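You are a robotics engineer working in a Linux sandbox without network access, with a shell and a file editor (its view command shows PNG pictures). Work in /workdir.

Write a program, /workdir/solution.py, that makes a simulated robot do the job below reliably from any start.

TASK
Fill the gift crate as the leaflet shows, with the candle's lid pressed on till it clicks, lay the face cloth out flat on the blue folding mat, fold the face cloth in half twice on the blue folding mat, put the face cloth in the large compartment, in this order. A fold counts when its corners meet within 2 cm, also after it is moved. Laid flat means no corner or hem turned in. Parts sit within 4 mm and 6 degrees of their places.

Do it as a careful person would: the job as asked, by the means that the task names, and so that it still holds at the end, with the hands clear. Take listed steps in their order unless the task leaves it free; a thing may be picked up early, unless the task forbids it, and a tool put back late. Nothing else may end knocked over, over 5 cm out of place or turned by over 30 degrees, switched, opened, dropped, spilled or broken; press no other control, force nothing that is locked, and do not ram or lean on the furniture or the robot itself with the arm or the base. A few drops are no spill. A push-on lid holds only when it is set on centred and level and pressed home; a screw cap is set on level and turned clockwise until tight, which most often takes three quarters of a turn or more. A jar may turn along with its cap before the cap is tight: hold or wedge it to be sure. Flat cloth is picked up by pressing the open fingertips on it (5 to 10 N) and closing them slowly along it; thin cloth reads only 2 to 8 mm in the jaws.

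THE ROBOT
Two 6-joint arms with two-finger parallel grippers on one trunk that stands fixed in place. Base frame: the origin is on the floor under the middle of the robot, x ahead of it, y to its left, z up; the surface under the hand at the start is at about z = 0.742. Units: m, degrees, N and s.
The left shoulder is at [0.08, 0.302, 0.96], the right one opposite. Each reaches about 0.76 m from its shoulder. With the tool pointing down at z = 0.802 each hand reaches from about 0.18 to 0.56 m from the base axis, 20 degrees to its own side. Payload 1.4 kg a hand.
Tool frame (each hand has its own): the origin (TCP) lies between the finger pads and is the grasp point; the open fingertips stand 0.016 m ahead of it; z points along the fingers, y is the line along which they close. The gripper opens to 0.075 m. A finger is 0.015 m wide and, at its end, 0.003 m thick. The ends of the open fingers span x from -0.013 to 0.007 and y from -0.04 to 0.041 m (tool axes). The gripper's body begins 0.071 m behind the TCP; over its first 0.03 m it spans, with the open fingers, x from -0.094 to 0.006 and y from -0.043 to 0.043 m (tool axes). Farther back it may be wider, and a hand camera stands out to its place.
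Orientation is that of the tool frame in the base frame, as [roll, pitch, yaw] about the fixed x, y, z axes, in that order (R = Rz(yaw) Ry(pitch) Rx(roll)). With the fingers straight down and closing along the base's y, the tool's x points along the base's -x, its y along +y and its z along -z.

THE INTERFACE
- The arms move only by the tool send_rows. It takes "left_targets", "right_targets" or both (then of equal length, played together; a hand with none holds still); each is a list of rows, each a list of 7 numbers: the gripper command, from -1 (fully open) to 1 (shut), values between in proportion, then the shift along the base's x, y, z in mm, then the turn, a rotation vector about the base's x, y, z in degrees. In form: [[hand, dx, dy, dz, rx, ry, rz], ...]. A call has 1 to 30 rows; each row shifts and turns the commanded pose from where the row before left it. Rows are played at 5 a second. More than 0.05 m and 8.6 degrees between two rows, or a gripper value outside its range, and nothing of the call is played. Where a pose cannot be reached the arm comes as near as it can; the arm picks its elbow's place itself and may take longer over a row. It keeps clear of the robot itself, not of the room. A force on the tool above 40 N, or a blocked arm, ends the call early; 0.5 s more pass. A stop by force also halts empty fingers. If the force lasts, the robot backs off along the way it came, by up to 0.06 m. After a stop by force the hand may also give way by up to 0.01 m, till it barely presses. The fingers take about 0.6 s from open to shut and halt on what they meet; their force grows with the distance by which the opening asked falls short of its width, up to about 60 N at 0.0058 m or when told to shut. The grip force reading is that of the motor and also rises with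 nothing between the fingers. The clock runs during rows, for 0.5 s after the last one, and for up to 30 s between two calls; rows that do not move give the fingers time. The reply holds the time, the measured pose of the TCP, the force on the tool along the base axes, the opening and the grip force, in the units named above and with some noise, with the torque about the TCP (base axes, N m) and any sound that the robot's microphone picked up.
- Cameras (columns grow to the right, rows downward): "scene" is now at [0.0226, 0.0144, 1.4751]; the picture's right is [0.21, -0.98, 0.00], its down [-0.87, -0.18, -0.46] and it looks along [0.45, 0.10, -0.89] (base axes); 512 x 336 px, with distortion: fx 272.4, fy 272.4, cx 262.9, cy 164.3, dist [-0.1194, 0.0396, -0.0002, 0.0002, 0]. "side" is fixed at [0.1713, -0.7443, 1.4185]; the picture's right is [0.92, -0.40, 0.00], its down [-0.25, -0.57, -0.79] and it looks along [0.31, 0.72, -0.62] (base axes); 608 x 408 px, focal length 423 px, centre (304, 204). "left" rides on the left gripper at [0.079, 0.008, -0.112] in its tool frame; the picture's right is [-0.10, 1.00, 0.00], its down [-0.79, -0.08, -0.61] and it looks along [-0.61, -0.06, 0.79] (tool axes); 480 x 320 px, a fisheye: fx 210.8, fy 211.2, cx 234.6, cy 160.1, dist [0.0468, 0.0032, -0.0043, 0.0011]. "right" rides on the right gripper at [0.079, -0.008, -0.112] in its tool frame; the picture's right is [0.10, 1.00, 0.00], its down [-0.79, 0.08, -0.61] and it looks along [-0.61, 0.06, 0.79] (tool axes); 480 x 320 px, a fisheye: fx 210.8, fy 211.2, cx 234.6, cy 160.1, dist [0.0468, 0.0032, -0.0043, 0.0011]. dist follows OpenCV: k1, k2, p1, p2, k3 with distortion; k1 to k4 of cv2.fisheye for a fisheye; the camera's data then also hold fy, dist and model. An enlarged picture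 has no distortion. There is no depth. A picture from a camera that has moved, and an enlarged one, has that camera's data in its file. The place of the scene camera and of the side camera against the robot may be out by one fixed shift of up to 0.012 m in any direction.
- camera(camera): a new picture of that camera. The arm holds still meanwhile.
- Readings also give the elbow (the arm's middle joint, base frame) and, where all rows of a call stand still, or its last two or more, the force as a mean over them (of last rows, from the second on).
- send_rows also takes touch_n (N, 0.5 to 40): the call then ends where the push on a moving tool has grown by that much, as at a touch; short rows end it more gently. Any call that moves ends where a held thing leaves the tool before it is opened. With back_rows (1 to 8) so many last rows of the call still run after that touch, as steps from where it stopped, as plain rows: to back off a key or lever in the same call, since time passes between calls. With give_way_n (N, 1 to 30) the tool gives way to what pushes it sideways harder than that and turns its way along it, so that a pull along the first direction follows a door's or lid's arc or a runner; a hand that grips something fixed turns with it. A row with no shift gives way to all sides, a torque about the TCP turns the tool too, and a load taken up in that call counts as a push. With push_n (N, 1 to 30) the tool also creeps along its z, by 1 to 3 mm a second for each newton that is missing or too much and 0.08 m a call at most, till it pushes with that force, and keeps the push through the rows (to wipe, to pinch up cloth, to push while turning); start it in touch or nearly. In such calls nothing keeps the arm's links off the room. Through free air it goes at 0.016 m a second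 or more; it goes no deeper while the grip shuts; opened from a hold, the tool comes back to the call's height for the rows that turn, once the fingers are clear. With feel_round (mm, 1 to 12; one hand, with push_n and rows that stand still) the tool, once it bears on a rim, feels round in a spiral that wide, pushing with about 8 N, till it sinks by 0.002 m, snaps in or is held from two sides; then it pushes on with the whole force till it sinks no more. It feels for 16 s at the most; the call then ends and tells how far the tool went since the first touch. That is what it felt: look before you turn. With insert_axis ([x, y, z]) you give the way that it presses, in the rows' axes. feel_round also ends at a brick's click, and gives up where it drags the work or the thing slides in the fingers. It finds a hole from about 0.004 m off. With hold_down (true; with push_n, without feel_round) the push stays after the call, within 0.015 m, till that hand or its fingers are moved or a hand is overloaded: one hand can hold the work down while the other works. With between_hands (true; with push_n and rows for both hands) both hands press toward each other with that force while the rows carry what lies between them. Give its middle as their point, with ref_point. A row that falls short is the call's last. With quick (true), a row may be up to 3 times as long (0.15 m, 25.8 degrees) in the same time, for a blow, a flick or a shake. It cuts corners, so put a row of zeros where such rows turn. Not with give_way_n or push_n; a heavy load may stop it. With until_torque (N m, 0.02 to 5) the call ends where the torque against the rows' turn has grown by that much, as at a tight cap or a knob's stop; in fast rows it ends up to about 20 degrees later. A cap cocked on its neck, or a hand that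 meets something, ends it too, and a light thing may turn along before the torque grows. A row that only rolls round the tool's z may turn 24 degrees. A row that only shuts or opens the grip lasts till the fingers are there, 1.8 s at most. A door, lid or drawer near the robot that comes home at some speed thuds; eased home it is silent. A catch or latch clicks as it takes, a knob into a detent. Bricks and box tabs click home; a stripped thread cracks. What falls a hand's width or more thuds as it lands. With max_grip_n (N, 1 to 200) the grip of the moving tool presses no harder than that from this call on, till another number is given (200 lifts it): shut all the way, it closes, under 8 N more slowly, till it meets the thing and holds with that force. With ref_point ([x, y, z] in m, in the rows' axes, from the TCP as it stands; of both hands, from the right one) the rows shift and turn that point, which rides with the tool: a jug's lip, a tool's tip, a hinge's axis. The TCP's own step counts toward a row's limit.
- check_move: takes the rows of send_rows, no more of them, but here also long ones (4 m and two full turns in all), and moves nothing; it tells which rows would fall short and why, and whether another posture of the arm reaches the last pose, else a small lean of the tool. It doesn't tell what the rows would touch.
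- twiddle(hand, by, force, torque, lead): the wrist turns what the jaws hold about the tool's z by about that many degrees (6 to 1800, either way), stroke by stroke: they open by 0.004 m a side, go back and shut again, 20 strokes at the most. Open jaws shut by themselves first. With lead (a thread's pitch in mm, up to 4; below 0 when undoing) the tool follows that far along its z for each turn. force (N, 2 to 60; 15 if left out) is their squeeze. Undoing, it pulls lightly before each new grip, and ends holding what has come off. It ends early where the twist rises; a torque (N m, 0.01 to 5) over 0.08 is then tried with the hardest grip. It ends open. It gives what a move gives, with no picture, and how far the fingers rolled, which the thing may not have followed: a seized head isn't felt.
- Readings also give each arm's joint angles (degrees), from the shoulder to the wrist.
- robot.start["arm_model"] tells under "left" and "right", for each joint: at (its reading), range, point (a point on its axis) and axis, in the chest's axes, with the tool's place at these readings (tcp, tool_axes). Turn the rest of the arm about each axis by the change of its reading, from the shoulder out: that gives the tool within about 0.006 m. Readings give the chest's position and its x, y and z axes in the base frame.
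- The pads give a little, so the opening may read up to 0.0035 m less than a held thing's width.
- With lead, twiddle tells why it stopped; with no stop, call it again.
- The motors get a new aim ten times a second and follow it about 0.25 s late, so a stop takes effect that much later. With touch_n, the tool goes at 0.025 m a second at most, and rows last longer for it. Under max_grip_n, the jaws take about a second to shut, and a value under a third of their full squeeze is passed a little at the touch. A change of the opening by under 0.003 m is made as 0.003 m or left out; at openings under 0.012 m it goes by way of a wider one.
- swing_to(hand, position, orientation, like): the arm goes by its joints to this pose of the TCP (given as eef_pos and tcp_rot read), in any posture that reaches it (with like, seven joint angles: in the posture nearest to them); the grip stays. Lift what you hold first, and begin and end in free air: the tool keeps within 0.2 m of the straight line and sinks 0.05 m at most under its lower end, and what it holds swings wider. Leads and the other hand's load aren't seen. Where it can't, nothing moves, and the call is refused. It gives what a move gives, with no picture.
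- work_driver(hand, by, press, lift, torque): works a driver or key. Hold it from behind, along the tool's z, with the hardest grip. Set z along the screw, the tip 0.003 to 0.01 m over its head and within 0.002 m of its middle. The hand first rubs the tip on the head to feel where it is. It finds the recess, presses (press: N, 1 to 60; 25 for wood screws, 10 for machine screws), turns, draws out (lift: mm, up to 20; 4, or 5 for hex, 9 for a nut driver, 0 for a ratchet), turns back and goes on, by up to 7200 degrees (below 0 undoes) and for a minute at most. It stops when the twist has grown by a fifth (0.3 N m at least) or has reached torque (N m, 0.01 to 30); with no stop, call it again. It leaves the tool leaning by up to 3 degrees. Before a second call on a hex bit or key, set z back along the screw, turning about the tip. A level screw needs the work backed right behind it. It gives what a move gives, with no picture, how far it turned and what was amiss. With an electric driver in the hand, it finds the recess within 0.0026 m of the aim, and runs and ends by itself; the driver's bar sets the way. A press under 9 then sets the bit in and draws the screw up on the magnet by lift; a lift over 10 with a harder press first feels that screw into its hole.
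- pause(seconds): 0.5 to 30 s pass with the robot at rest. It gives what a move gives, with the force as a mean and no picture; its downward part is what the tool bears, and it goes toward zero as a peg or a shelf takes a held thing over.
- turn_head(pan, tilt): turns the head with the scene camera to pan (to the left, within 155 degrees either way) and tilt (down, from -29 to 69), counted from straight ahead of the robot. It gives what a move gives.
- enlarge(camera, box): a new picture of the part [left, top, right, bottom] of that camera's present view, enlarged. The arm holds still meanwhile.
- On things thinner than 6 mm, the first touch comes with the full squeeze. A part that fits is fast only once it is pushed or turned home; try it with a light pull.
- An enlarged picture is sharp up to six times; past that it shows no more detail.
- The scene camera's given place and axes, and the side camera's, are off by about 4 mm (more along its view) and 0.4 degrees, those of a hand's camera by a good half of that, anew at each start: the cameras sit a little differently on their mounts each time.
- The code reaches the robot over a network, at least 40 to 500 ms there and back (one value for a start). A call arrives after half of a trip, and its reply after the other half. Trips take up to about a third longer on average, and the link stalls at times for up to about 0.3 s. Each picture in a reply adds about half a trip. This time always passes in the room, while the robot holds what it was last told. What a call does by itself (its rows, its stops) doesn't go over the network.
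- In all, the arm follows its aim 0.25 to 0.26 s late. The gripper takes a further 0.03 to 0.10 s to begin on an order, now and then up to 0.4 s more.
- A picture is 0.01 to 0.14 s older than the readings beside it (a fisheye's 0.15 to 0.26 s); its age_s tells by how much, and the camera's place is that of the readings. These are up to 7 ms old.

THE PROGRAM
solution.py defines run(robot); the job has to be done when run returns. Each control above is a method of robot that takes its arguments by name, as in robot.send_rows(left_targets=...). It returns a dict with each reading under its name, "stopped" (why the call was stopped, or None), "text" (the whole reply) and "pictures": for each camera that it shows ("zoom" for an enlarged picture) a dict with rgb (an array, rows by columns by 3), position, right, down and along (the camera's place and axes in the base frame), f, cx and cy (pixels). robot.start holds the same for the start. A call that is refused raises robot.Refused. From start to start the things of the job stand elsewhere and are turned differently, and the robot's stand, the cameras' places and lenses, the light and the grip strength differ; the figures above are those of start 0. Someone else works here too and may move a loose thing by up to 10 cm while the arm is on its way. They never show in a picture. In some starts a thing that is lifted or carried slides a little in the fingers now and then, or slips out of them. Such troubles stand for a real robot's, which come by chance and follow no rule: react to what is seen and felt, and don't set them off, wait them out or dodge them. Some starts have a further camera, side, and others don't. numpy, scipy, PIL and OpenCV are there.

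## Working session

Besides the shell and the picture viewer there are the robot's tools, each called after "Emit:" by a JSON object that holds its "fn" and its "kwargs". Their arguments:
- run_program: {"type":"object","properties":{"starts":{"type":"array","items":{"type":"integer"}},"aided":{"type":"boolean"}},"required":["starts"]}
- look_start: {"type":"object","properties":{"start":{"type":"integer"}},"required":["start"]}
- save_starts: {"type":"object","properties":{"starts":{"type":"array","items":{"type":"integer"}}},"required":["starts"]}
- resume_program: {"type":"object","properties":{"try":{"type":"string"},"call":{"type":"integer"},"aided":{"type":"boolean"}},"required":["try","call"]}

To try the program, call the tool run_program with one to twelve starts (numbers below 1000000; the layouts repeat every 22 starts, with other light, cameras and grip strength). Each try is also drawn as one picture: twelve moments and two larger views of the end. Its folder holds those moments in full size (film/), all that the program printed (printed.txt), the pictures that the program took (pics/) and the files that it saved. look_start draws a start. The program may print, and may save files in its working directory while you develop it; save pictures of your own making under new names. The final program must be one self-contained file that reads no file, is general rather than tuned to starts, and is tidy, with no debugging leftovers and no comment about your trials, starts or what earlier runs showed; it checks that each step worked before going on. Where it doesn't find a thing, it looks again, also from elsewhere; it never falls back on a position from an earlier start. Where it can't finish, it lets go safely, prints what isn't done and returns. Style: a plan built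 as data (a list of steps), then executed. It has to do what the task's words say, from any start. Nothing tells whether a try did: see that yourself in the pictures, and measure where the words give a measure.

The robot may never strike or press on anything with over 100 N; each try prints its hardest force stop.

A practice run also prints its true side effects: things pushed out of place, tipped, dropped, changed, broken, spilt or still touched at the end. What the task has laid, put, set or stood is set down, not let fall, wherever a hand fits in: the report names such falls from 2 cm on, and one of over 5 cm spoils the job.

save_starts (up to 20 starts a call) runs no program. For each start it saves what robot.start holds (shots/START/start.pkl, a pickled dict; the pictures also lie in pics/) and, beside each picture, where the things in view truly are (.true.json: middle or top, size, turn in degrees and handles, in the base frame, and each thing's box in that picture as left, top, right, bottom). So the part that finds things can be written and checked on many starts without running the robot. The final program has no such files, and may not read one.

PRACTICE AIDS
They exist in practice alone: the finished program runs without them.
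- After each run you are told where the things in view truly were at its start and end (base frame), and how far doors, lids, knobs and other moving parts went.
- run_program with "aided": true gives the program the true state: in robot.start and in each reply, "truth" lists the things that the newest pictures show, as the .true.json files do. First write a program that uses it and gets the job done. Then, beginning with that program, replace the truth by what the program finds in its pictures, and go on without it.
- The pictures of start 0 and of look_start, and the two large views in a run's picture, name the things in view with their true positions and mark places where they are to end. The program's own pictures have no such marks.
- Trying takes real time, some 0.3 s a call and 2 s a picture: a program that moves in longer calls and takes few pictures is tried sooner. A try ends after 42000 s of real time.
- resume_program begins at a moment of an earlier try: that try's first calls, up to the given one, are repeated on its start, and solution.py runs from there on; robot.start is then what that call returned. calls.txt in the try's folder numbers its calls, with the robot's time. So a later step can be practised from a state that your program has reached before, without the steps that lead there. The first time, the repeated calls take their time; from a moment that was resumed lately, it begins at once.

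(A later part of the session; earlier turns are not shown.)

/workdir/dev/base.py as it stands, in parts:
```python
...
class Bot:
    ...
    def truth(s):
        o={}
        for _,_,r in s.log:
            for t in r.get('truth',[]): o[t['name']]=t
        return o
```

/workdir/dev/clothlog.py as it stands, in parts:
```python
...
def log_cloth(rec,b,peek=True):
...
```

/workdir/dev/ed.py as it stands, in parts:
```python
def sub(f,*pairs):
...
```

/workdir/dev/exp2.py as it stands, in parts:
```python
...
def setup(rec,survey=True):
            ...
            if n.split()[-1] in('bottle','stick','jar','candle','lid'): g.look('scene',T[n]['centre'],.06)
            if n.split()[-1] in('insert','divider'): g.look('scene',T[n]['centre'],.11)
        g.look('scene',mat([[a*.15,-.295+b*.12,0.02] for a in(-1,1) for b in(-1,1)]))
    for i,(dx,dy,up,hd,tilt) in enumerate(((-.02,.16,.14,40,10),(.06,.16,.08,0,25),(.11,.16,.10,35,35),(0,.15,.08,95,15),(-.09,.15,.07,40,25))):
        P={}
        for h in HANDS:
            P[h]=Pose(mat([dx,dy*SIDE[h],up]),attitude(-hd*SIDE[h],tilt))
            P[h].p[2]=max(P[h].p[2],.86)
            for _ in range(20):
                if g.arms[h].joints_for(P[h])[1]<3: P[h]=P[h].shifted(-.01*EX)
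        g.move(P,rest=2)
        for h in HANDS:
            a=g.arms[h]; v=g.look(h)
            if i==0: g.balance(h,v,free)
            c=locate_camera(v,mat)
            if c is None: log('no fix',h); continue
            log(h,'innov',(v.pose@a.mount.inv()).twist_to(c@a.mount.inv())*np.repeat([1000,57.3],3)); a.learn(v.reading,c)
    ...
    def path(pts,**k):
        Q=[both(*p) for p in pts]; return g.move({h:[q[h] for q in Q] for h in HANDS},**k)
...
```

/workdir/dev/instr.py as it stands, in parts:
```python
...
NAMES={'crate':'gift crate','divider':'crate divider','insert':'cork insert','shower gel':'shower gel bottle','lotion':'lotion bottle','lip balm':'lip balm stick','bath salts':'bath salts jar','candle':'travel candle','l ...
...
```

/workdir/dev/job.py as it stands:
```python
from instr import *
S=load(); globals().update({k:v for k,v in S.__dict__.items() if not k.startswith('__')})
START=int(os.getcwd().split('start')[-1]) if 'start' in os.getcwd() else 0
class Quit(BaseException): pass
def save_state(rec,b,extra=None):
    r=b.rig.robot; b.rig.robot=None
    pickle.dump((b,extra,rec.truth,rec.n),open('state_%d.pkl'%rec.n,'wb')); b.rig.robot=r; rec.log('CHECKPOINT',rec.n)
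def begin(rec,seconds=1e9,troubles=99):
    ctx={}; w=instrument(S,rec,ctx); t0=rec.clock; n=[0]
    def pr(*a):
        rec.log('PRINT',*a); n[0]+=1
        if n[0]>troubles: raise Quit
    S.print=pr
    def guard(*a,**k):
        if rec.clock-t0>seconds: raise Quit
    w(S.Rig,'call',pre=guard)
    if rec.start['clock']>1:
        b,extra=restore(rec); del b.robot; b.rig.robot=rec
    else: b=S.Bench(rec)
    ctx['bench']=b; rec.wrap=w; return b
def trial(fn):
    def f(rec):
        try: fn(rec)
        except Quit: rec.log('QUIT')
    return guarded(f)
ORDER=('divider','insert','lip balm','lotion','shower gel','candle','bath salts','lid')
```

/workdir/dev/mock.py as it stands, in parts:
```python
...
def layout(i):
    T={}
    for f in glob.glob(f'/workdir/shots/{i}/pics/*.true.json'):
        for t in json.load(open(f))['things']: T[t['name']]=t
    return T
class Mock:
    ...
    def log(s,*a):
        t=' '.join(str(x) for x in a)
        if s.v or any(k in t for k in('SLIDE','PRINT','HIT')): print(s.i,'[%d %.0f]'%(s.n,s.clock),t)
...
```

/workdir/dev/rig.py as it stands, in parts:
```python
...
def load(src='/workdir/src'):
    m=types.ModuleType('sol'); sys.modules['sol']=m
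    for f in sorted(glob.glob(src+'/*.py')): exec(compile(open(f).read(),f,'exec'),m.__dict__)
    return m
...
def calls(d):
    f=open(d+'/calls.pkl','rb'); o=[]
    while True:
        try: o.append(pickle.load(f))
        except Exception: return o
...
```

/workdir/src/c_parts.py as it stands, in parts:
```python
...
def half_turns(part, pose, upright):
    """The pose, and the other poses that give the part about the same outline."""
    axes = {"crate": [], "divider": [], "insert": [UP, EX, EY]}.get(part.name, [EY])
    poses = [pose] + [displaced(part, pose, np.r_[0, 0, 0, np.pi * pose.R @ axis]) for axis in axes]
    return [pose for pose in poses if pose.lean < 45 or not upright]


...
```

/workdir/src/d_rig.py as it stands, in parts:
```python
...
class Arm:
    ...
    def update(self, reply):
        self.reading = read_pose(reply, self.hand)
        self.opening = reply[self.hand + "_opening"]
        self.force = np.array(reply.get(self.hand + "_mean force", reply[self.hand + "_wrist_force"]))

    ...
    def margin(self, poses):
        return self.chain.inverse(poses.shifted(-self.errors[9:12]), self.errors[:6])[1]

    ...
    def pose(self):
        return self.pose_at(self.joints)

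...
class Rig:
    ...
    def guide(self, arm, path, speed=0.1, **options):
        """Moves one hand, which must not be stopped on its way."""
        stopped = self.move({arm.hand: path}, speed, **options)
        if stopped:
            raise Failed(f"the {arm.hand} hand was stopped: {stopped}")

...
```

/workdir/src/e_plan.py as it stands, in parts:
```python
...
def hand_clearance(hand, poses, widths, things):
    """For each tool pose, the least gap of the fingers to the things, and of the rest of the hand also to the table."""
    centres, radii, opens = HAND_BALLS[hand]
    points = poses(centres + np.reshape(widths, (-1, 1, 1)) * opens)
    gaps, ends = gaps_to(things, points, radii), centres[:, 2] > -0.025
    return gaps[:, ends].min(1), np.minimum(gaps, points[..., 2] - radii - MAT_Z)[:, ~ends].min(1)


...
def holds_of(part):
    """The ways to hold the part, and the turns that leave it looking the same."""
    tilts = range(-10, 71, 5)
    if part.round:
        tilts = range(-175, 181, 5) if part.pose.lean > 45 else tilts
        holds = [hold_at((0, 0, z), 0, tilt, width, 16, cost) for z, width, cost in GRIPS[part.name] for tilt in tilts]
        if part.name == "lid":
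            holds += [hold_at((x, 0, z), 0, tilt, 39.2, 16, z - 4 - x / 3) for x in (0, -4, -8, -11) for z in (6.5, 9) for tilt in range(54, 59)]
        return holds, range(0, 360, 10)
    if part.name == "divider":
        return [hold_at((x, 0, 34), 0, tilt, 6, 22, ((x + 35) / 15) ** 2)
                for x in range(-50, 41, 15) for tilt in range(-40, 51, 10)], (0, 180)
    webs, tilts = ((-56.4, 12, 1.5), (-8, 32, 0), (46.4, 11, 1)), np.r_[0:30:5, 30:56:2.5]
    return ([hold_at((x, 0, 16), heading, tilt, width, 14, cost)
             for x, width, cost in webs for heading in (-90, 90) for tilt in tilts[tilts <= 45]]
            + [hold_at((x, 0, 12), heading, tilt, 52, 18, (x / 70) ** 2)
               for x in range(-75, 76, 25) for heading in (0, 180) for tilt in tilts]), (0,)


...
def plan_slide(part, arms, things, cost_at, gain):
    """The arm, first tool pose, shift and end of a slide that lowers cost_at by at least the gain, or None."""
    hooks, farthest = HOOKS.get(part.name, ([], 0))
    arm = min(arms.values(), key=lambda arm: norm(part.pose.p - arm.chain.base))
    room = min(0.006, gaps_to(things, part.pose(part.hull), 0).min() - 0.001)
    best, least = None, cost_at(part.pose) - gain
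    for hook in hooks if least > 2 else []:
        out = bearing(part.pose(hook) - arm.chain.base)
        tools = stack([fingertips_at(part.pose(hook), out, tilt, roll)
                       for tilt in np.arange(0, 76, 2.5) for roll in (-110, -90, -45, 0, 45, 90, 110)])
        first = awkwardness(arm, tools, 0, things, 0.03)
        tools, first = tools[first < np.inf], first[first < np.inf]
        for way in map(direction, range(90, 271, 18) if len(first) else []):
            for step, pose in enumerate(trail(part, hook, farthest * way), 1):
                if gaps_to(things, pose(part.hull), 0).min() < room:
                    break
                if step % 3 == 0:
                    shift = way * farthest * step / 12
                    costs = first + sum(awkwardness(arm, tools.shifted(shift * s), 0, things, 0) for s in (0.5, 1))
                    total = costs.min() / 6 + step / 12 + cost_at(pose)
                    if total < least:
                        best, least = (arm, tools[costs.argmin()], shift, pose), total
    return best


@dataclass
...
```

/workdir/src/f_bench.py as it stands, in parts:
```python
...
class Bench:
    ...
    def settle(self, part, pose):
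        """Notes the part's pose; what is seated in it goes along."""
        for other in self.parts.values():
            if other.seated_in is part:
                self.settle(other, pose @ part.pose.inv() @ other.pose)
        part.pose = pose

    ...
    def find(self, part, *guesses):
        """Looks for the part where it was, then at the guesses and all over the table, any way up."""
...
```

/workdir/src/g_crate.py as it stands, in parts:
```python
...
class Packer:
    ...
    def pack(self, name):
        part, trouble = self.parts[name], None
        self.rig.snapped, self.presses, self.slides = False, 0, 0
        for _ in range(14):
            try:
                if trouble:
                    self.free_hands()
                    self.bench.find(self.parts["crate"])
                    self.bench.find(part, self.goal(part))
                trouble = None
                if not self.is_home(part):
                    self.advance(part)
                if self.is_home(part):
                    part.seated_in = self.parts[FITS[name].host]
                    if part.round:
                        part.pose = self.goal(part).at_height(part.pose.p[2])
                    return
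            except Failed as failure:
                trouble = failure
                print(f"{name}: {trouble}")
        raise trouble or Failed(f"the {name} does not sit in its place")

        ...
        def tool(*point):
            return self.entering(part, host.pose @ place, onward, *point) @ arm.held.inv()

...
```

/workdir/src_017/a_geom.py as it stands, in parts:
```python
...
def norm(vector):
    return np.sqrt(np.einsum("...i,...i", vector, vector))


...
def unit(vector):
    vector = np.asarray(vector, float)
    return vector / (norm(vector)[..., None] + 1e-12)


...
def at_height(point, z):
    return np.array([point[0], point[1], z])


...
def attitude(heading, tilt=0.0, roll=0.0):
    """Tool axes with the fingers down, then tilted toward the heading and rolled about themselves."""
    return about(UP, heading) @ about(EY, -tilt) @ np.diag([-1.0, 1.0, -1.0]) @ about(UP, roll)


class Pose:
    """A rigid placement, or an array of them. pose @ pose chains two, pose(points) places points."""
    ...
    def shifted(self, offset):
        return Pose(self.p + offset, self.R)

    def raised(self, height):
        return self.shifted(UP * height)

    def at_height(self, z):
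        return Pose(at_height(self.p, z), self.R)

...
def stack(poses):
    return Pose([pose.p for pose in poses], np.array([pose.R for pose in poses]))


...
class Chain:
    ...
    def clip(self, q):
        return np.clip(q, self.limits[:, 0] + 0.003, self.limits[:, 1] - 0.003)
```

```bash
cd /workdir/dev; for r in 015_41 016_41 017_63; do n=$(grep -m1 -E "SLIDE lid|PACK lid" ../runs/${r/_/_start}/log.txt | sed -E 's/^\[([0-9]+).*/\1/'); echo "== $r $n"; [ -n "$n" ] && bash lg.sh $r $n $((n+26)) 'spot|CHECK|grip \{|shift|quad|crate' | head -32; done; grep -n -B1 -A3 '"lid"' ../src_017/e_plan.py | sed -n 1,40p; grep -n -A22 "def slide" ../src_017/g_crate.py
```

```text
== 015_41 150
150 bath salts q .90 [-.3 1 .7] .2° err [-.7 1 .9] lean .8/0
150 bath salts q .91 [.1 1 .9] .5° err [-.9 1.1 1.4] lean .2/0
150 HOME bath salts [-1 -.3 1.2] {'centre': [.585, -.355, .789], 'yaw': -18.0, 'tilt': 0, 'foot_top_z': [.758, .82]}
150 PACK lid
150 SLIDE lid left [6.4 -.6 11] [.82 -.08 -.57] [-79.6 42.1 ] to [.696 .275 .74] 0
151 travel l [.771 .236 .789] m 5.5 o .0
152 lid q .87 [-1.8 -1.3 1.1] .3° err [-2 -1.5 1.6] lean .3/0
153 l z .7605 off [.8 .6 2.6] [ -.5 .1] F [-6  2] o .0
154 l z .7955 off [-1.1 1.3 -.6] [-.1 -.1 .4] F [2 - -2] o .0
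154 FIND lid
156 lid q .00 [  ] .0° err [-73.8 39.8 .5] lean .0/0
160 lid q .89 [-1 -.2 1.3] .0° err [-.8 -.1 1.7] lean .0/0
160 SLIDE lid left [6.4 -.6 11] [.82 -.07 -.57] [-67.2 6.2 ] to [.702 .241 .741] 0
161 travel l [.764 .239 .791] m 9.3 o .0
162 lid q .83 [-.8 -.3 .3] .3° err [-1.6 -.4 2] lean .3/0
163 l z .7609 off [.3 -.9 2.1] [-.1 -.3 -] F [1  1] o .0
164 l z .7959 off [-.6 -.8 -.8] [.2 -.3 -.3] F [3  -2] o .0
164 FIND lid
166 lid q .04 [-2.9 2.1 -.1] .0° err [-65.9 7.1 1.6] lean .0/0
170 lid q .89 [-1 -.2 1.3] .0° err [-1 -.3 1.8] lean .0/0
170 SLIDE lid left [6.4 -.6 11] [.82 -.07 -.57] [-59.8 31.4 ] to [.705 .267 .741] 0
171 travel l [.759 .239 .791] m 11.7 o .0
172 lid q .82 [-.7 -.3 .4] .3° err [-1.7 -.6 2.2] lean .3/0
173 l z .7611 off [.5 -.4 1.9] [ - ] F [-1 1 2] o .0
174 l z .7961 off [.3 -.3 -.6] [.2 -.1 .1] F [3 - -2] o .0
174 FIND lid
176 lid q .05 [6.9 -.9 .2] .0° err [-47.9 27.1 2] lean .0/0
== 016_41 113
113 candle q .93 [1.1 -.1 .3] 1.7° err [.1 .3 -.7] lean 2.3/2
113 candle q .93 [.7 .6 -.3] 2.0° err [-.2 .5 -.2] lean 2.3/2
113 HOME candle [- - .8] {'centre': [.588, -.393, .781], 'yaw': -30.0, 'tilt': 2, 'foot_top_z': [.758, .803]}
113 PACK lid
113 SLIDE lid left [6.4 -.6 13] [.82 -.08 -.57] [-67.2 6.3 ] to [.709 .239 .74] 0
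114 travel l [.771 .237 .791] m 5.8 o .0
115 lid q .85 [-1.3 - 2] .4° err [-1.6 -.1 2.5] lean .4/0
116 l z .7635 off [.8 1 .8] [.3  -.1] F [-5 1 1] o .0
117 l z .7985 off [ -.7 .8] [-.1 -.2 -.2] F [4 1 -2] o .0
117 FIND lid
119 lid q .04 [-2.2 -1 -.1] .0° err [-64.6 5.1 .4] lean .0/0
123 lid q .88 [-1 -.3 1.2] .0° err [-1.4 -.1 1.8] lean .0/0
123 SLIDE lid left [6.4 -.6 13] [.82 -.08 -.57] [-67.2 6.3 ] to [.703 .239 .741] 0
124 travel l [.765 .237 .793] m 9.2 o .0
125 lid q .87 [-.4 - .3] .3° err [-1.8 -.1 2.1] lean .3/0
126 l z .7630 off [1.3 -.1 3] [-.2  .1] F [-6  2] o .0
127 l z .7980 off [.4 -1 .5] [ -.1 -.2] F [4 - -1] o .0
127 FIND lid
129 lid q .03 [-3 1.1 -.1] .0° err [-63.7 6.3 1.7] lean .0/0
133 lid q .88 [-1 -.4 1.3] .0° err [-1.1 -.3 1.8] lean .0/0
133 SLIDE lid left [5.5 -.5 13] [.76 -.07 -.64] [-59.7 31.6 ] to [.702 .265 .741] 0
134 travel l [.757 .237 .794] m 7.1 o .0
135 lid q .87 [-.4 -.7 .8] .3° err [-1.5 -1 2.6] lean .3/0
136 l z .7646 off [.8  2] [- -.2 -] F [-6 -1 2] o .0
137 l z .7996 off [-.3 -.5 -.9] [  .1] F [3 1 -1] o .0
137 FIND lid
139 lid q .01 [2.3 -1.3 .1] .0° err [-56.6 28.9 1.9] lean .0/0
== 017_63 251
251 bath salts q .85 [-.7 .5 .9] .4° err [-.3 .4 .5] lean .9/180
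251 bath salts q .88 [-.5 2 .5] .4° err [-1 .9 1.3] lean 1.1/180
251 HOME bath salts [- - 1.6] {'centre': [.585, -.356, .789], 'yaw': -132.0, 'tilt': 180, 'foot_top_z': [.758, .82]}
251 PACK lid
251 SLIDE lid left [15.4 -.6 13] [.86 -.08 -.5] [-60  ] to [.725 .236 .74] 0
252 travel l [.788 .239 .79] m 4.4 o .0
253 lid q .86 [-2.3 -.5 1.2] .3° err [-2.5 -.6 1.7] lean .3/0
254 l z .7616 off [-.2 1.3 2.1] [-.5 .2 -.4] F [-6 - 3] o .0
255 l z .7966 off [-1.3 1 -1.8] [-.6 .9 -.4] F [4 - -2] o .0
255 FIND lid
257 lid q .07 [5.1 3.8 .2] .0° err [-50.1 3.5 .7] lean .0/0
261 lid q .85 [-1.8 -.5 1.8] .0° err [-2 -.6 2.3] lean .0/0
261 SLIDE lid left [15.4 -.7 13] [.86 -.08 -.5] [-60  ] to [.718 .236 .742] 0
262 travel l [.781 .239 .792] m 9.4 o .0
264 lid q .86 [-.4  -1] .4° err [-2.4 -.6 1.3] lean .4/0
265 l z .7612 off [-.8 .6 .3] [-.7 .5 -.6] F [-6  2] o .0
266 l z .7962 off [-2 .4 -1.4] [-.7 .6 -.6] F [3 - -2] o .0
266 FIND lid
268 lid q .07 [5.5 -2.5 .2] .0° err [-52.4 -3.2 2.5] lean .0/0
272 lid q .86 [-1.9 -.6 1.9] .0° err [-2.1 -.6 2.5] lean .0/0
272 SLIDE lid left [14.9 -.6 13] [.84 -.08 -.54] [-60  ] to [.714 .236 .742] 0
273 travel l [.777 .239 .793] m 9.2 o .0
275 lid q .85 [ -.1 -1.1] .3° err [-2.1 -.6 1.4] lean .3/0
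276 l z .7618 off [-.2 .2 1.1] [-.8 .3 -.5] F [-7 - 2] o .0
277 l z .7968 off [-1.8 -.6 -2.8] [-.7 .9 -.5] F [4  -2] o .0
277 FIND lid
85-         "candle": ((38, 35.2, 3), (28, 38, 0.6), (24, 38, 0)),
86:         "lid": ((6.5, 39.2, 1.5), (4, 39.2, 0))}
87-
88-# where shut fingertips take hold of a part to slide it over the table, how far it may be slid, and how far they bear down
89-HOOKS = {"crate": ([(-0.106, 0, 0.030)], 0.040, 0.0),
90-         "insert": ([(x / 1000, 0, 0.020) for x, radius in HOLES.values() if radius > 12], 0.12, 0.0),
91:         "lid": ([(0.008, 0, 0.013), (0, 0, 0.013), (-0.008, 0, 0.013)], 0.06, 0.012)}
92-
93-
94-def holds_of(part):
152:    def slide(self, part, cost_at):
153-        """Draws the part over the table with shut fingertips, if that brings it into easier reach."""
154-        mat = Part("mat", "mat", [box(*1000 * MAT_HALF, (-5, 0))], pose=self.bench.mat)
155-        plan = plan_slide(part, self.bench.arms, self.bench.things(part) + [mat], cost_at, 3 + 3 * self.slides)
156-        if plan is None:
157-            return False
158-        self.slides += 1
159-        arm, tool, shift, end = plan
160-        self.approach(arm, part, part.pose.inv() @ tool, 0.0)
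161-        tool, way, steps = arm.aim, unit(shift), np.arange(0.003, 0.03, 0.001)
162-        gaps = hand_clearance(arm.hand, stack([tool.shifted((step - 0.003) * way) for step in steps]), 0, [part])[0]
163-        bearing_down = tool.raised(-HOOKS[part.name][2])
164-        drawn = bearing_down.shifted(shift + steps[np.argmax(gaps <= 0)] * way)
165-        eased = drawn.shifted(-0.006 * way)
166-        self.rig.guide(arm, [bearing_down, drawn, eased, eased.at_height(tool.p[2] + 0.035)], 0.03 if part.round else 0.07, rows=2)
167-        self.bench.settle(part, end)
168-        self.bench.find(part)
169-        return True
170-
171-    def pick(self, part, carry):
172-        arm, hold = carry.arm, carry.hold
173-        self.approach(arm, part, carry.grip, hold.width + hold.spare)
174-        self.rig.grip({arm.hand: 0.0}, max_grip_n=GRIP_FORCE)
```

```bash
cd /workdir/dev; cat > /tmp/sh.py <<'E'
import sys; sys.path.insert(0,'/workdir/dev')
from job import *
seen={}
for f in sorted(glob.glob('/workdir/runs/01[4-7]_start*/state_*.pkl')):
    s=int(f.split('start')[1].split('/')[0])
    if s in seen: continue
    try: b=pickle.load(open(f,'rb')); truth=b[2]; b=b[0]
    except Exception as e: continue
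    off=np.array(truth['blue folding mat']['top'])-b.mat.p
    row=[]
    for h in HANDS:
        a=b.arms[h]
        # farthest true x the tip reaches at tilt 56, y=+-.232
        xs=np.arange(.7,.85,.001); P=stack([Pose(np.array([x,.232*SIDE[h],.749])-off-attitude(-5*SIDE[h],56)@TIP,attitude(-5*SIDE[h],56)) for x in xs])
        row+= [round(1000*(a.errors[9]+off[0])), round(1000*(xs[np.argmax(a.margin(P)<.3)]-.783))]
    seen[s]=row
print(seen); print(sorted(r[1] for r in seen.values()))
E
python3 /tmp/sh.py
```

```text
{22: [-17, -27, 25, 16], 23: [-8, -18, 1, -9], 24: [12, 2, -11, -21], 25: [-11, -20, 7, -3], 27: [7, -3, 1, -8], 32: [-3, -13, -2, -12], 26: [5, -6, -6, -16], 29: [1, -9, 1, -10], 38: [2, -9, -7, -17], 41: [-2, -12, 4, -6], 43: [-10, -20, 16, 7], 30: [-6, -16, 2, -7], 31: [12, 2, 18, 8], 57: [-19, -29, -16, -26], 105: [-3, -12, -2, -12], 44: [-14, -24, 21, 11], 48: [5, -6, -7, -17], 49: [7, -3, 3, -6], 52: [-5, -15, 0, -9], 54: [-2, -12, -2, -12], 63: [-2, -12, 3, -6], 65: [-9, -19, 15, 5], 79: [-14, -24, -17, -27], 82: [-1, -11, -5, -15], 86: [-9, -19, 11, 1], 89: [-7, -17, 1, -9]}
[-29, -27, -24, -24, -20, -20, -19, -19, -18, -17, -16, -15, -13, -12, -12, -12, -12, -11, -9, -9, -6, -6, -3, -3, 2, 2]
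```

```bash
cd /workdir/dev; diff ../src_017/e_plan.py ../src/e_plan.py; python3 - <<'E'
import pickle,glob,sys
sys.path.insert(0,'.')
from rig import calls
C=calls('/workdir/runs/016_start22')
for c in C[::-1]:
    t=[t for t in c[2].get('truth',[]) if t['name']=='face cloth']
    if t: print(t); break
E
```

```text
54c54
<             3 * np.exp(-margin[fine] / 4) + 4 * np.exp(-fingers / 0.002) + 6 * np.exp(-body / 0.006))
---
>             np.exp(-margin[fine, None] / (4, 16)).sum(1) * 2 + 4 * np.exp(-fingers / 0.002) + 6 * np.exp(-body / 0.006))
88,91c88,90
< # where shut fingertips take hold of a part to slide it over the table, how far it may be slid, and how far they bear down
< HOOKS = {"crate": ([(-0.106, 0, 0.030)], 0.040, 0.0),
<          "insert": ([(x / 1000, 0, 0.020) for x, radius in HOLES.values() if radius > 12], 0.12, 0.0),
<          "lid": ([(0.008, 0, 0.013), (0, 0, 0.013), (-0.008, 0, 0.013)], 0.06, 0.012)}
---
> # where shut fingertips hook into a part to slide it over the table, and how far it may be slid
> HOOKS = {"crate": ([(-0.106, 0, 0.030)], 0.040),
>          "insert": ([(x / 1000, 0, 0.020) for x, radius in HOLES.values() if radius > 12], 0.12)}
98c97
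<         tilts = range(-60, 91, 10) if part.pose.lean > 45 else tilts
---
>         tilts = range(-175, 181, 5) if part.pose.lean > 45 else tilts
99a99,100
>         if part.name == "lid":
>             holds += [hold_at((x, 0, z), 0, tilt, 39.2, 16, z - 4 - x / 3) for x in (0, -4, -8, -11) for z in (6.5, 9) for tilt in range(54, 59)]
126c127,129
<         self.holds, turns = holds_of(part)
---
>         holds, turns = holds_of(part)
>         centres, radii, _ = HAND_BALLS["right"]
>         self.holds = [hold for hold in holds if (part.distance(part.pose(hold.tool(centres))) > radii)[centres[:, 2] < -0.07].all()]
138c141,142
<         arm, tools = self.arms[hand], pose @ self.grips
---
>         even = np.abs((pose @ self.grips).R[:, 2, 1]) < 0.12
>         arm, grips, widths, costs = self.arms[hand], self.grips[even], self.widths[even], np.where(even, self.costs, np.inf)
140c144
<             costs = self.costs + awkwardness(arm, tools, self.widths + self.spares, self.things, 0.02)
---
>             costs[even] += awkwardness(arm, pose @ grips, widths + self.spares[even], self.things, 0.02)
142,145c146,147
<             entering = entries[np.int_(self.grips.R[:, 0, 0] <= 0)] @ self.grips
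<             costs = (self.costs + awkwardness(arm, tools, self.widths + 0.004, self.things, 0)
<                      + awkwardness(arm, entering, self.widths, self.things, 0.012))
<         costs[np.abs(tools.R[:, 2, 1]) > 0.12] = np.inf
---
>             costs[even] += (awkwardness(arm, pose @ grips, widths + 0.004, self.things, 0)
>                             + awkwardness(arm, entries[np.int_(grips.R[:, 0, 0] <= 0)] @ grips, widths, self.things, 0.012))
179c181
<         lever = at_height(pose(hook) - pose.p, 0) * (not part.round)
---
>         lever = at_height(pose(hook) - pose.p, 0)
187c189
<     hooks, farthest, _ = HOOKS.get(part.name, ([], 0, 0))
---
>     hooks, farthest = HOOKS.get(part.name, ([], 0))
207,208d208
<         if best and part.round:
<             break
[{'name': 'face cloth', 'centre': [0.268, 0.43, 0.761], 'corners': [[0.25, 0.533, 0.755], [0.213, 0.299, 0.743], [0.3, 0.314, 0.766], [0.375, 0.462, 0.745]], 'top_z': 0.798, 'own_corners': [[0.309, 0.496, 0.746], [0.219, 0.451, 0.743], [0.213, 0.299, 0.743], [0.375, 0.462, 0.745]], 'lies_open': 0.34}]
```

```bash
cd /workdir/dev; python3 - <<'E'
from ed import sub
sub('src/e_plan.py',
 ('# where shut fingertips hook into','\n\n\ndef holds_of'),
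 '''# where shut fingertips take hold of a part to slide it over the table, how far it may be slid, and how far they bear down
HOOKS = {"crate": ([(-0.106, 0, 0.030)], 0.040, 0.0),
         "insert": ([(x / 1000, 0, 0.020) for x, radius in HOLES.values() if radius > 12], 0.12, 0.0),
         "lid": ([(x / 1000, 0, 0.013) for x in (8, 0, -8, -14)], 0.06, 0.012)}''',
 'lever = at_height(pose(hook) - pose.p, 0)\n','lever = at_height(pose(hook) - pose.p, 0) * (not part.round)\n',
 'hooks, farthest = HOOKS.get(part.name, ([], 0))','hooks, farthest, _ = HOOKS.get(part.name, ([], 0, 0))',
 '(-110, -90, -45, 0, 45, 90, 110)','(-110, -90, -65, -45, 0, 45, 65, 90, 110)',
 '''                        best, least = (arm, tools[costs.argmin()], shift, pose), total
''','''                        best, least = (arm, tools[costs.argmin()], shift, pose), total
        if best and part.round:
            break
''',
 ('        if part.name == "lid":\n            holds +=','        return holds, range'),'')
sub('src/g_crate.py',
 ('        tool, way, steps = arm.aim, unit(shift)','        return True\n\n    def pick'),
 '''        tool, way, steps = arm.aim, unit(shift), np.arange(0.003, 0.03, 0.001)
        gaps = hand_clearance(arm.hand, stack([tool.shifted((step - 0.003) * way) for step in steps]), 0, [part])[0]
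        bearing_down = tool.raised(-HOOKS[part.name][2])
        drawn = bearing_down.shifted(shift + steps[np.argmax(gaps <= 0)] * way)
        self.rig.guide(arm, [bearing_down, drawn], 0.03 if part.round else 0.07, rows=2)
        short, eased = np.clip((drawn.p - arm.pose.p) @ way, 0, 0.015), drawn.shifted(-0.006 * way)
        self.rig.guide(arm, [drawn.shifted(short * way), eased, eased.at_height(tool.p[2] + 0.035)], 0.07, rows=2)
        start = part.pose
        self.bench.settle(part, end)
        self.bench.find(part, start)
''','for _ in range(14):','for _ in range(20):')
E
for s in 20 0 -10 -20; do L='[19]' python3 mock.py $s 2>&1 | sort -u | head -4; done; timeout 400 python3 mockc.py -15 0 2 5 11 13 17 19 | cut -c1-420
```

```text
19 [114 246]  SLIDE lid left [ 3.8 -5.5 13. ] [ 0.84 -0.07 -0.54] [-60.   0.   0.] to [0.723 0.232 0.74 ] 122
19 clock 308 cpu 13.6
19 [120 257]  SLIDE lid left [ 3.6 -5.9 13. ] [ 0.86 -0.07 -0.5 ] [-60.   0.   0.] to [0.723 0.232 0.74 ] 122
19 clock 322 cpu 13.6
19 [120 258]  SLIDE lid left [ 3.6 -5.9 13. ] [ 0.86 -0.07 -0.5 ] [-60.   0.   0.] to [0.723 0.232 0.74 ] 122
19 clock 324 cpu 13.3
19 [120 260]  SLIDE lid left [ 3.  -6.7 13. ] [ 0.9  -0.08 -0.42] [-60.   0.   0.] to [0.723 0.232 0.74 ] 122
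19 [123 267] HIT left bath salts [0.03] [-0.0058] 1
19 [123 267] HIT left bath salts [0.03] [-0.0061] 1
19 [123 267] HIT left candle [0.03] [-0.0058] 1
0 [0.38  0.065] l 1.8 -127/-5/-20>-91/0/2 | l 1.8 -127/-5/-20>-91/0/25 | l 1.7 144/-5/32>-125/29/25, r 1.7 -144/-5/25>135/14/17 | l 2.8 48/-5/25>-24/14/17, r 2.2 -39/-5/17>35/14/25 | l 0.9 -87/-10/10>-90/45/2 | r 0.4 -87/-16/10>-90/-10/17 9s
2 [0.48  0.065] l 0.2 -123/-5/17>-90/0/17 | l 0.5 -123/-5/17>-90/0/32 | l 1.5 144/-5/2>-125/29/40, r 2.2 -144/-5/2>115/14/32 | l 2.0 51/-5/32>-25/29/2, r 3.7 -39/-5/32>20/45/17 | l 0.7 -99/-10/32>-100/45/25 | r 0.3 -87/-16/17>-90/-10/17 5s
5 [ 0.38  -0.085] l 0.5 15/-5/10>45/0/25, r 1.2 -120/-5/-20>-44/0/25 | l 1.7 -168/-5/-4>-130/0/32 | l 0.9 144/-5/40>-125/45/25, r 2.4 -144/-5/25>125/14/17 | l 2.0 48/-5/25>-35/14/25, r 3.0 -42/-5/10>24/14/17 | r 1.9 -90/-10/2>-90/14/2 | r 0.3 -87/-16/10>-90/-10/17 7s
11 [0.38  0.115] l 0.7 -125/-5/-5>-77/0/2 | l 0.8 -125/-5/-5>-90/0/25 | l 3.1 159/-5/25>-140/29/25, r 1.7 -144/-5/25>135/14/25 | l 3.1 48/-5/25>-24/14/17, r 2.1 -42/-5/17>35/14/25 | l 0.8 -90/-10/2>-90/45/2 | r 0.4 -87/-16/10>-90/-10/17 6s
13 [ 0.53  -0.085] l 1.0 25/-5/32>55/0/47, r 1.1 -119/-5/17>-55/0/32 | l 1.5 -125/-5/25>-100/14/47 | l 1.6 144/-5/2>-125/29/47, r 2.8 -144/-5/-5>115/14/32 | l 1.9 53/-5/47>-24/45/17, r 5.2 -69/-5/32>29/45/2 | r 1.1 -99/-10/17>-70/45/40 | r 0.2 -90/-16/25>-90/-10/25 5s
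17 [0.43  0.115] l 0.6 -132/-5/2>-87/0/2 | l 0.6 -132/-5/2>-90/0/25 | l 1.6 144/-5/-5>-125/29/32, r 1.8 -141/-5/2>125/14/25 | l 2.4 51/-5/25>-24/14/2, r 1.7 -53/-5/25>34/29/17 | l 0.6 -99/-10/17>-90/45/17 | r 0.3 -87/-16/17>-90/-10/17 6s
19 [ 0.48  -0.035] l 0.7 12/-5/10>45/0/32, r 1.0 -126/-5/10>-45/0/32 | l 0.9 -132/-5/17>-100/0/40 | l 1.2 144/-5/2>-125/29/40, r 2.3 -144/-5/2>115/14/25 | l 1.5 51/-5/40>-35/45/10, r 2.3 -53/-5/25>35/45/10 | l 1.0 -99/-10/47>-100/45/25 | r 0.2 -90/-16/17>-90/-10/17 4s
```

```bash
cd /workdir/dev; python3 - <<'E'
from ed import sub
sub('src/c_parts.py','{"crate": [], "divider": [], "insert": [UP, EX, EY]}','{"crate": [], "divider": [], "lid": [], "insert": [UP, EX, EY]}')
E
python3 mock.py -20 19 2>&1 | grep -A14 "SLIDE lid" | cut -c1-200 | head -30
```

```text
19 [120 260]  SLIDE lid left [ 3.  -6.7 13. ] [ 0.9  -0.08 -0.42] [-60.   0.   0.] to [0.723 0.232 0.74 ] 122
19 [121 265]    travel l [0.774 0.236 0.789] m 6.0 lag [ 0. -0.  0. -0.  0.  0.] o 0.0
19 [121 265]    track lid q 1.00 moved [0. 0. 0.] 0.0° 
19 [122 267]    guide l z 0.7591 off [ 0. -0.  0.] [-0. -0. -0.] F [0 0 0] o 0.0
19 [123 267] HIT left crate [0.03] [-0.0058] 1
19 [123 267] HIT left divider [0.03] [-0.0058] 1
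19 [123 267] HIT left insert [0.03] [-0.0058] 1
19 [123 267] HIT left shower gel [0.03] [-0.0058] 1
19 [123 267] HIT left lotion [0.03] [-0.0058] 1
19 [123 267] HIT left lip balm [0.03] [-0.0058] 1
19 [123 267] HIT left bath salts [0.03] [-0.0058] 1
19 [123 267] HIT left candle [0.03] [-0.0058] 1
19 [123 267] HIT left lid [-0.0079] [-0.0058] 1
19 [123 267] HIT left trunk [0.03] [-0.0058] 1
19 [123 267] HIT left holder [0.03] [-0.0058] 1
```

```bash
cd /workdir/dev; python3 - <<'E'
from ed import sub
sub('src/e_plan.py','hooks, farthest, _ = HOOKS','hooks, farthest, down = HOOKS','tools.shifted(shift * s), 0, things, 0)','tools.shifted(shift * s - down * UP), 0, things, 0)')
E
for s in -10 -20 -25; do L='[19]' python3 mock.py $s 2>&1 | sort -u | head -4; done
cat > x.py <<'E'
from clothlog import *
VAR=[dict(),dict(inset2=.55),dict(lean=20,lean2=20),dict(inset2=.55,inset4=.35),dict(lean2=20,inset2=.5,bite4=.032),dict(bite2=.04)]
def whole(rec,seconds=900,troubles=9,keep=None):
    b=begin(rec,seconds,troubles); say=log_cloth(rec,b); B=S.Bench; w=rec.wrap
    for n in('spread','fold','stow'): w(S.Folder,n,pre=lambda f,*a,n=n:(rec.log(n.upper(),*a),save_state(rec,b)))
    w(S.Packer,'pack',pre=lambda k,n:save_state(rec,b))
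    def once(r): S.Bench=B; return b
    if keep:
        mp=S.make_plan; S.make_plan=lambda *a:[s for i,s in enumerate(mp(*a)) if i in keep]
    S.Bench=once; S.run(rec)
CLOTH=(0,1,11,12,13,14)
@trial
def run(rec):
    v=VAR[START%6]; S.TUNE.update(v); rec.log('VAR',v); whole(rec,260,5,CLOTH)
E
python3 - <<'E'
import sys; sys.path.insert(0,'/workdir/dev')
from mock import *
for i in range(22):
    T=layout(i); m=np.array(T['blue folding mat']['top']); c=np.array(T['face cloth']['own_corners'])
    P=np.array([T[v]['centre'] for k,v in NAMES.items() if k not in('crate','divider')])
    d=min(np.linalg.norm((P-c[k])[:,:2],axis=1).min() for k in(2,3)); e=(np.abs(P-m)[:,:2]-(.165,.17)).max(1).min()
    print(i,m[:2],'item-corner %.0f item-mat %.0f'%(1000*d,1000*e),end=' | ' if i%2==0 else '\n')
E
```

```text
19 [120 258]  SLIDE lid left [ 3.8 -5.5 13. ] [ 0.84 -0.07 -0.54] [-60.   0.   0.] to [0.723 0.232 0.74 ] 122
19 clock 324 cpu 13.0
19 [120 260] PRINT lid: there is no way to take the lid as it lies
19 clock 260 cpu 24.8
FAILED there is no way to take the lid as it lies
19 [120 260] PRINT lid: there is no way to take the lid as it lies
19 clock 260 cpu 17.8
FAILED there is no way to take the lid as it lies
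0 [0.38  0.065] item-corner 118 item-mat 28 | 1 [ 0.48  -0.085] item-corner 85 item-mat 41
2 [0.48  0.065] item-corner 56 item-mat 38 | 3 [0.43  0.115] item-corner 73 item-mat 57
4 [0.43  0.115] item-corner 65 item-mat 40 | 5 [ 0.38  -0.085] item-corner 91 item-mat 39
6 [0.48  0.065] item-corner 64 item-mat 52 | 7 [ 0.48  -0.035] item-corner 112 item-mat 51
8 [0.43  0.065] item-corner 88 item-mat 28 | 9 [0.48  0.015] item-corner 67 item-mat 19
10 [ 0.48  -0.035] item-corner 134 item-mat 42 | 11 [0.38  0.115] item-corner 59 item-mat 62
12 [ 0.43  -0.035] item-corner 80 item-mat 44 | 13 [ 0.53  -0.085] item-corner 73 item-mat 24
14 [ 0.43  -0.035] item-corner 73 item-mat 38 | 15 [0.43  0.065] item-corner 93 item-mat 57
16 [ 0.48  -0.085] item-corner 100 item-mat 23 | 17 [0.43  0.115] item-corner 90 item-mat 39
18 [0.43  0.065] item-corner 98 item-mat 30 | 19 [ 0.48  -0.035] item-corner 80 item-mat 34
20 [0.43  0.115] item-corner 51 item-mat 28 | 21 [ 0.48  -0.035] item-corner 92 item-mat 17
```

```bash
cd /workdir/dev; python3 - <<'E'
from ed import sub
sub('src/e_plan.py','shift * s - down * UP','shift * s - down / 2 * UP')
E
L='[19]' python3 mock.py -20 2>&1 | grep -v HIT | sort -u | head -4; cat ../solution.py; cp -r ../src ../src_018
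```

```text
19 [120 260]  SLIDE lid left [ 3.  -6.7 13. ] [ 0.9  -0.08 -0.42] [-60.   0.   0.] to [0.723 0.232 0.74 ] 122
19 clock 325 cpu 12.7
import sys; sys.path.insert(0,'/workdir/dev')
from x import run
```

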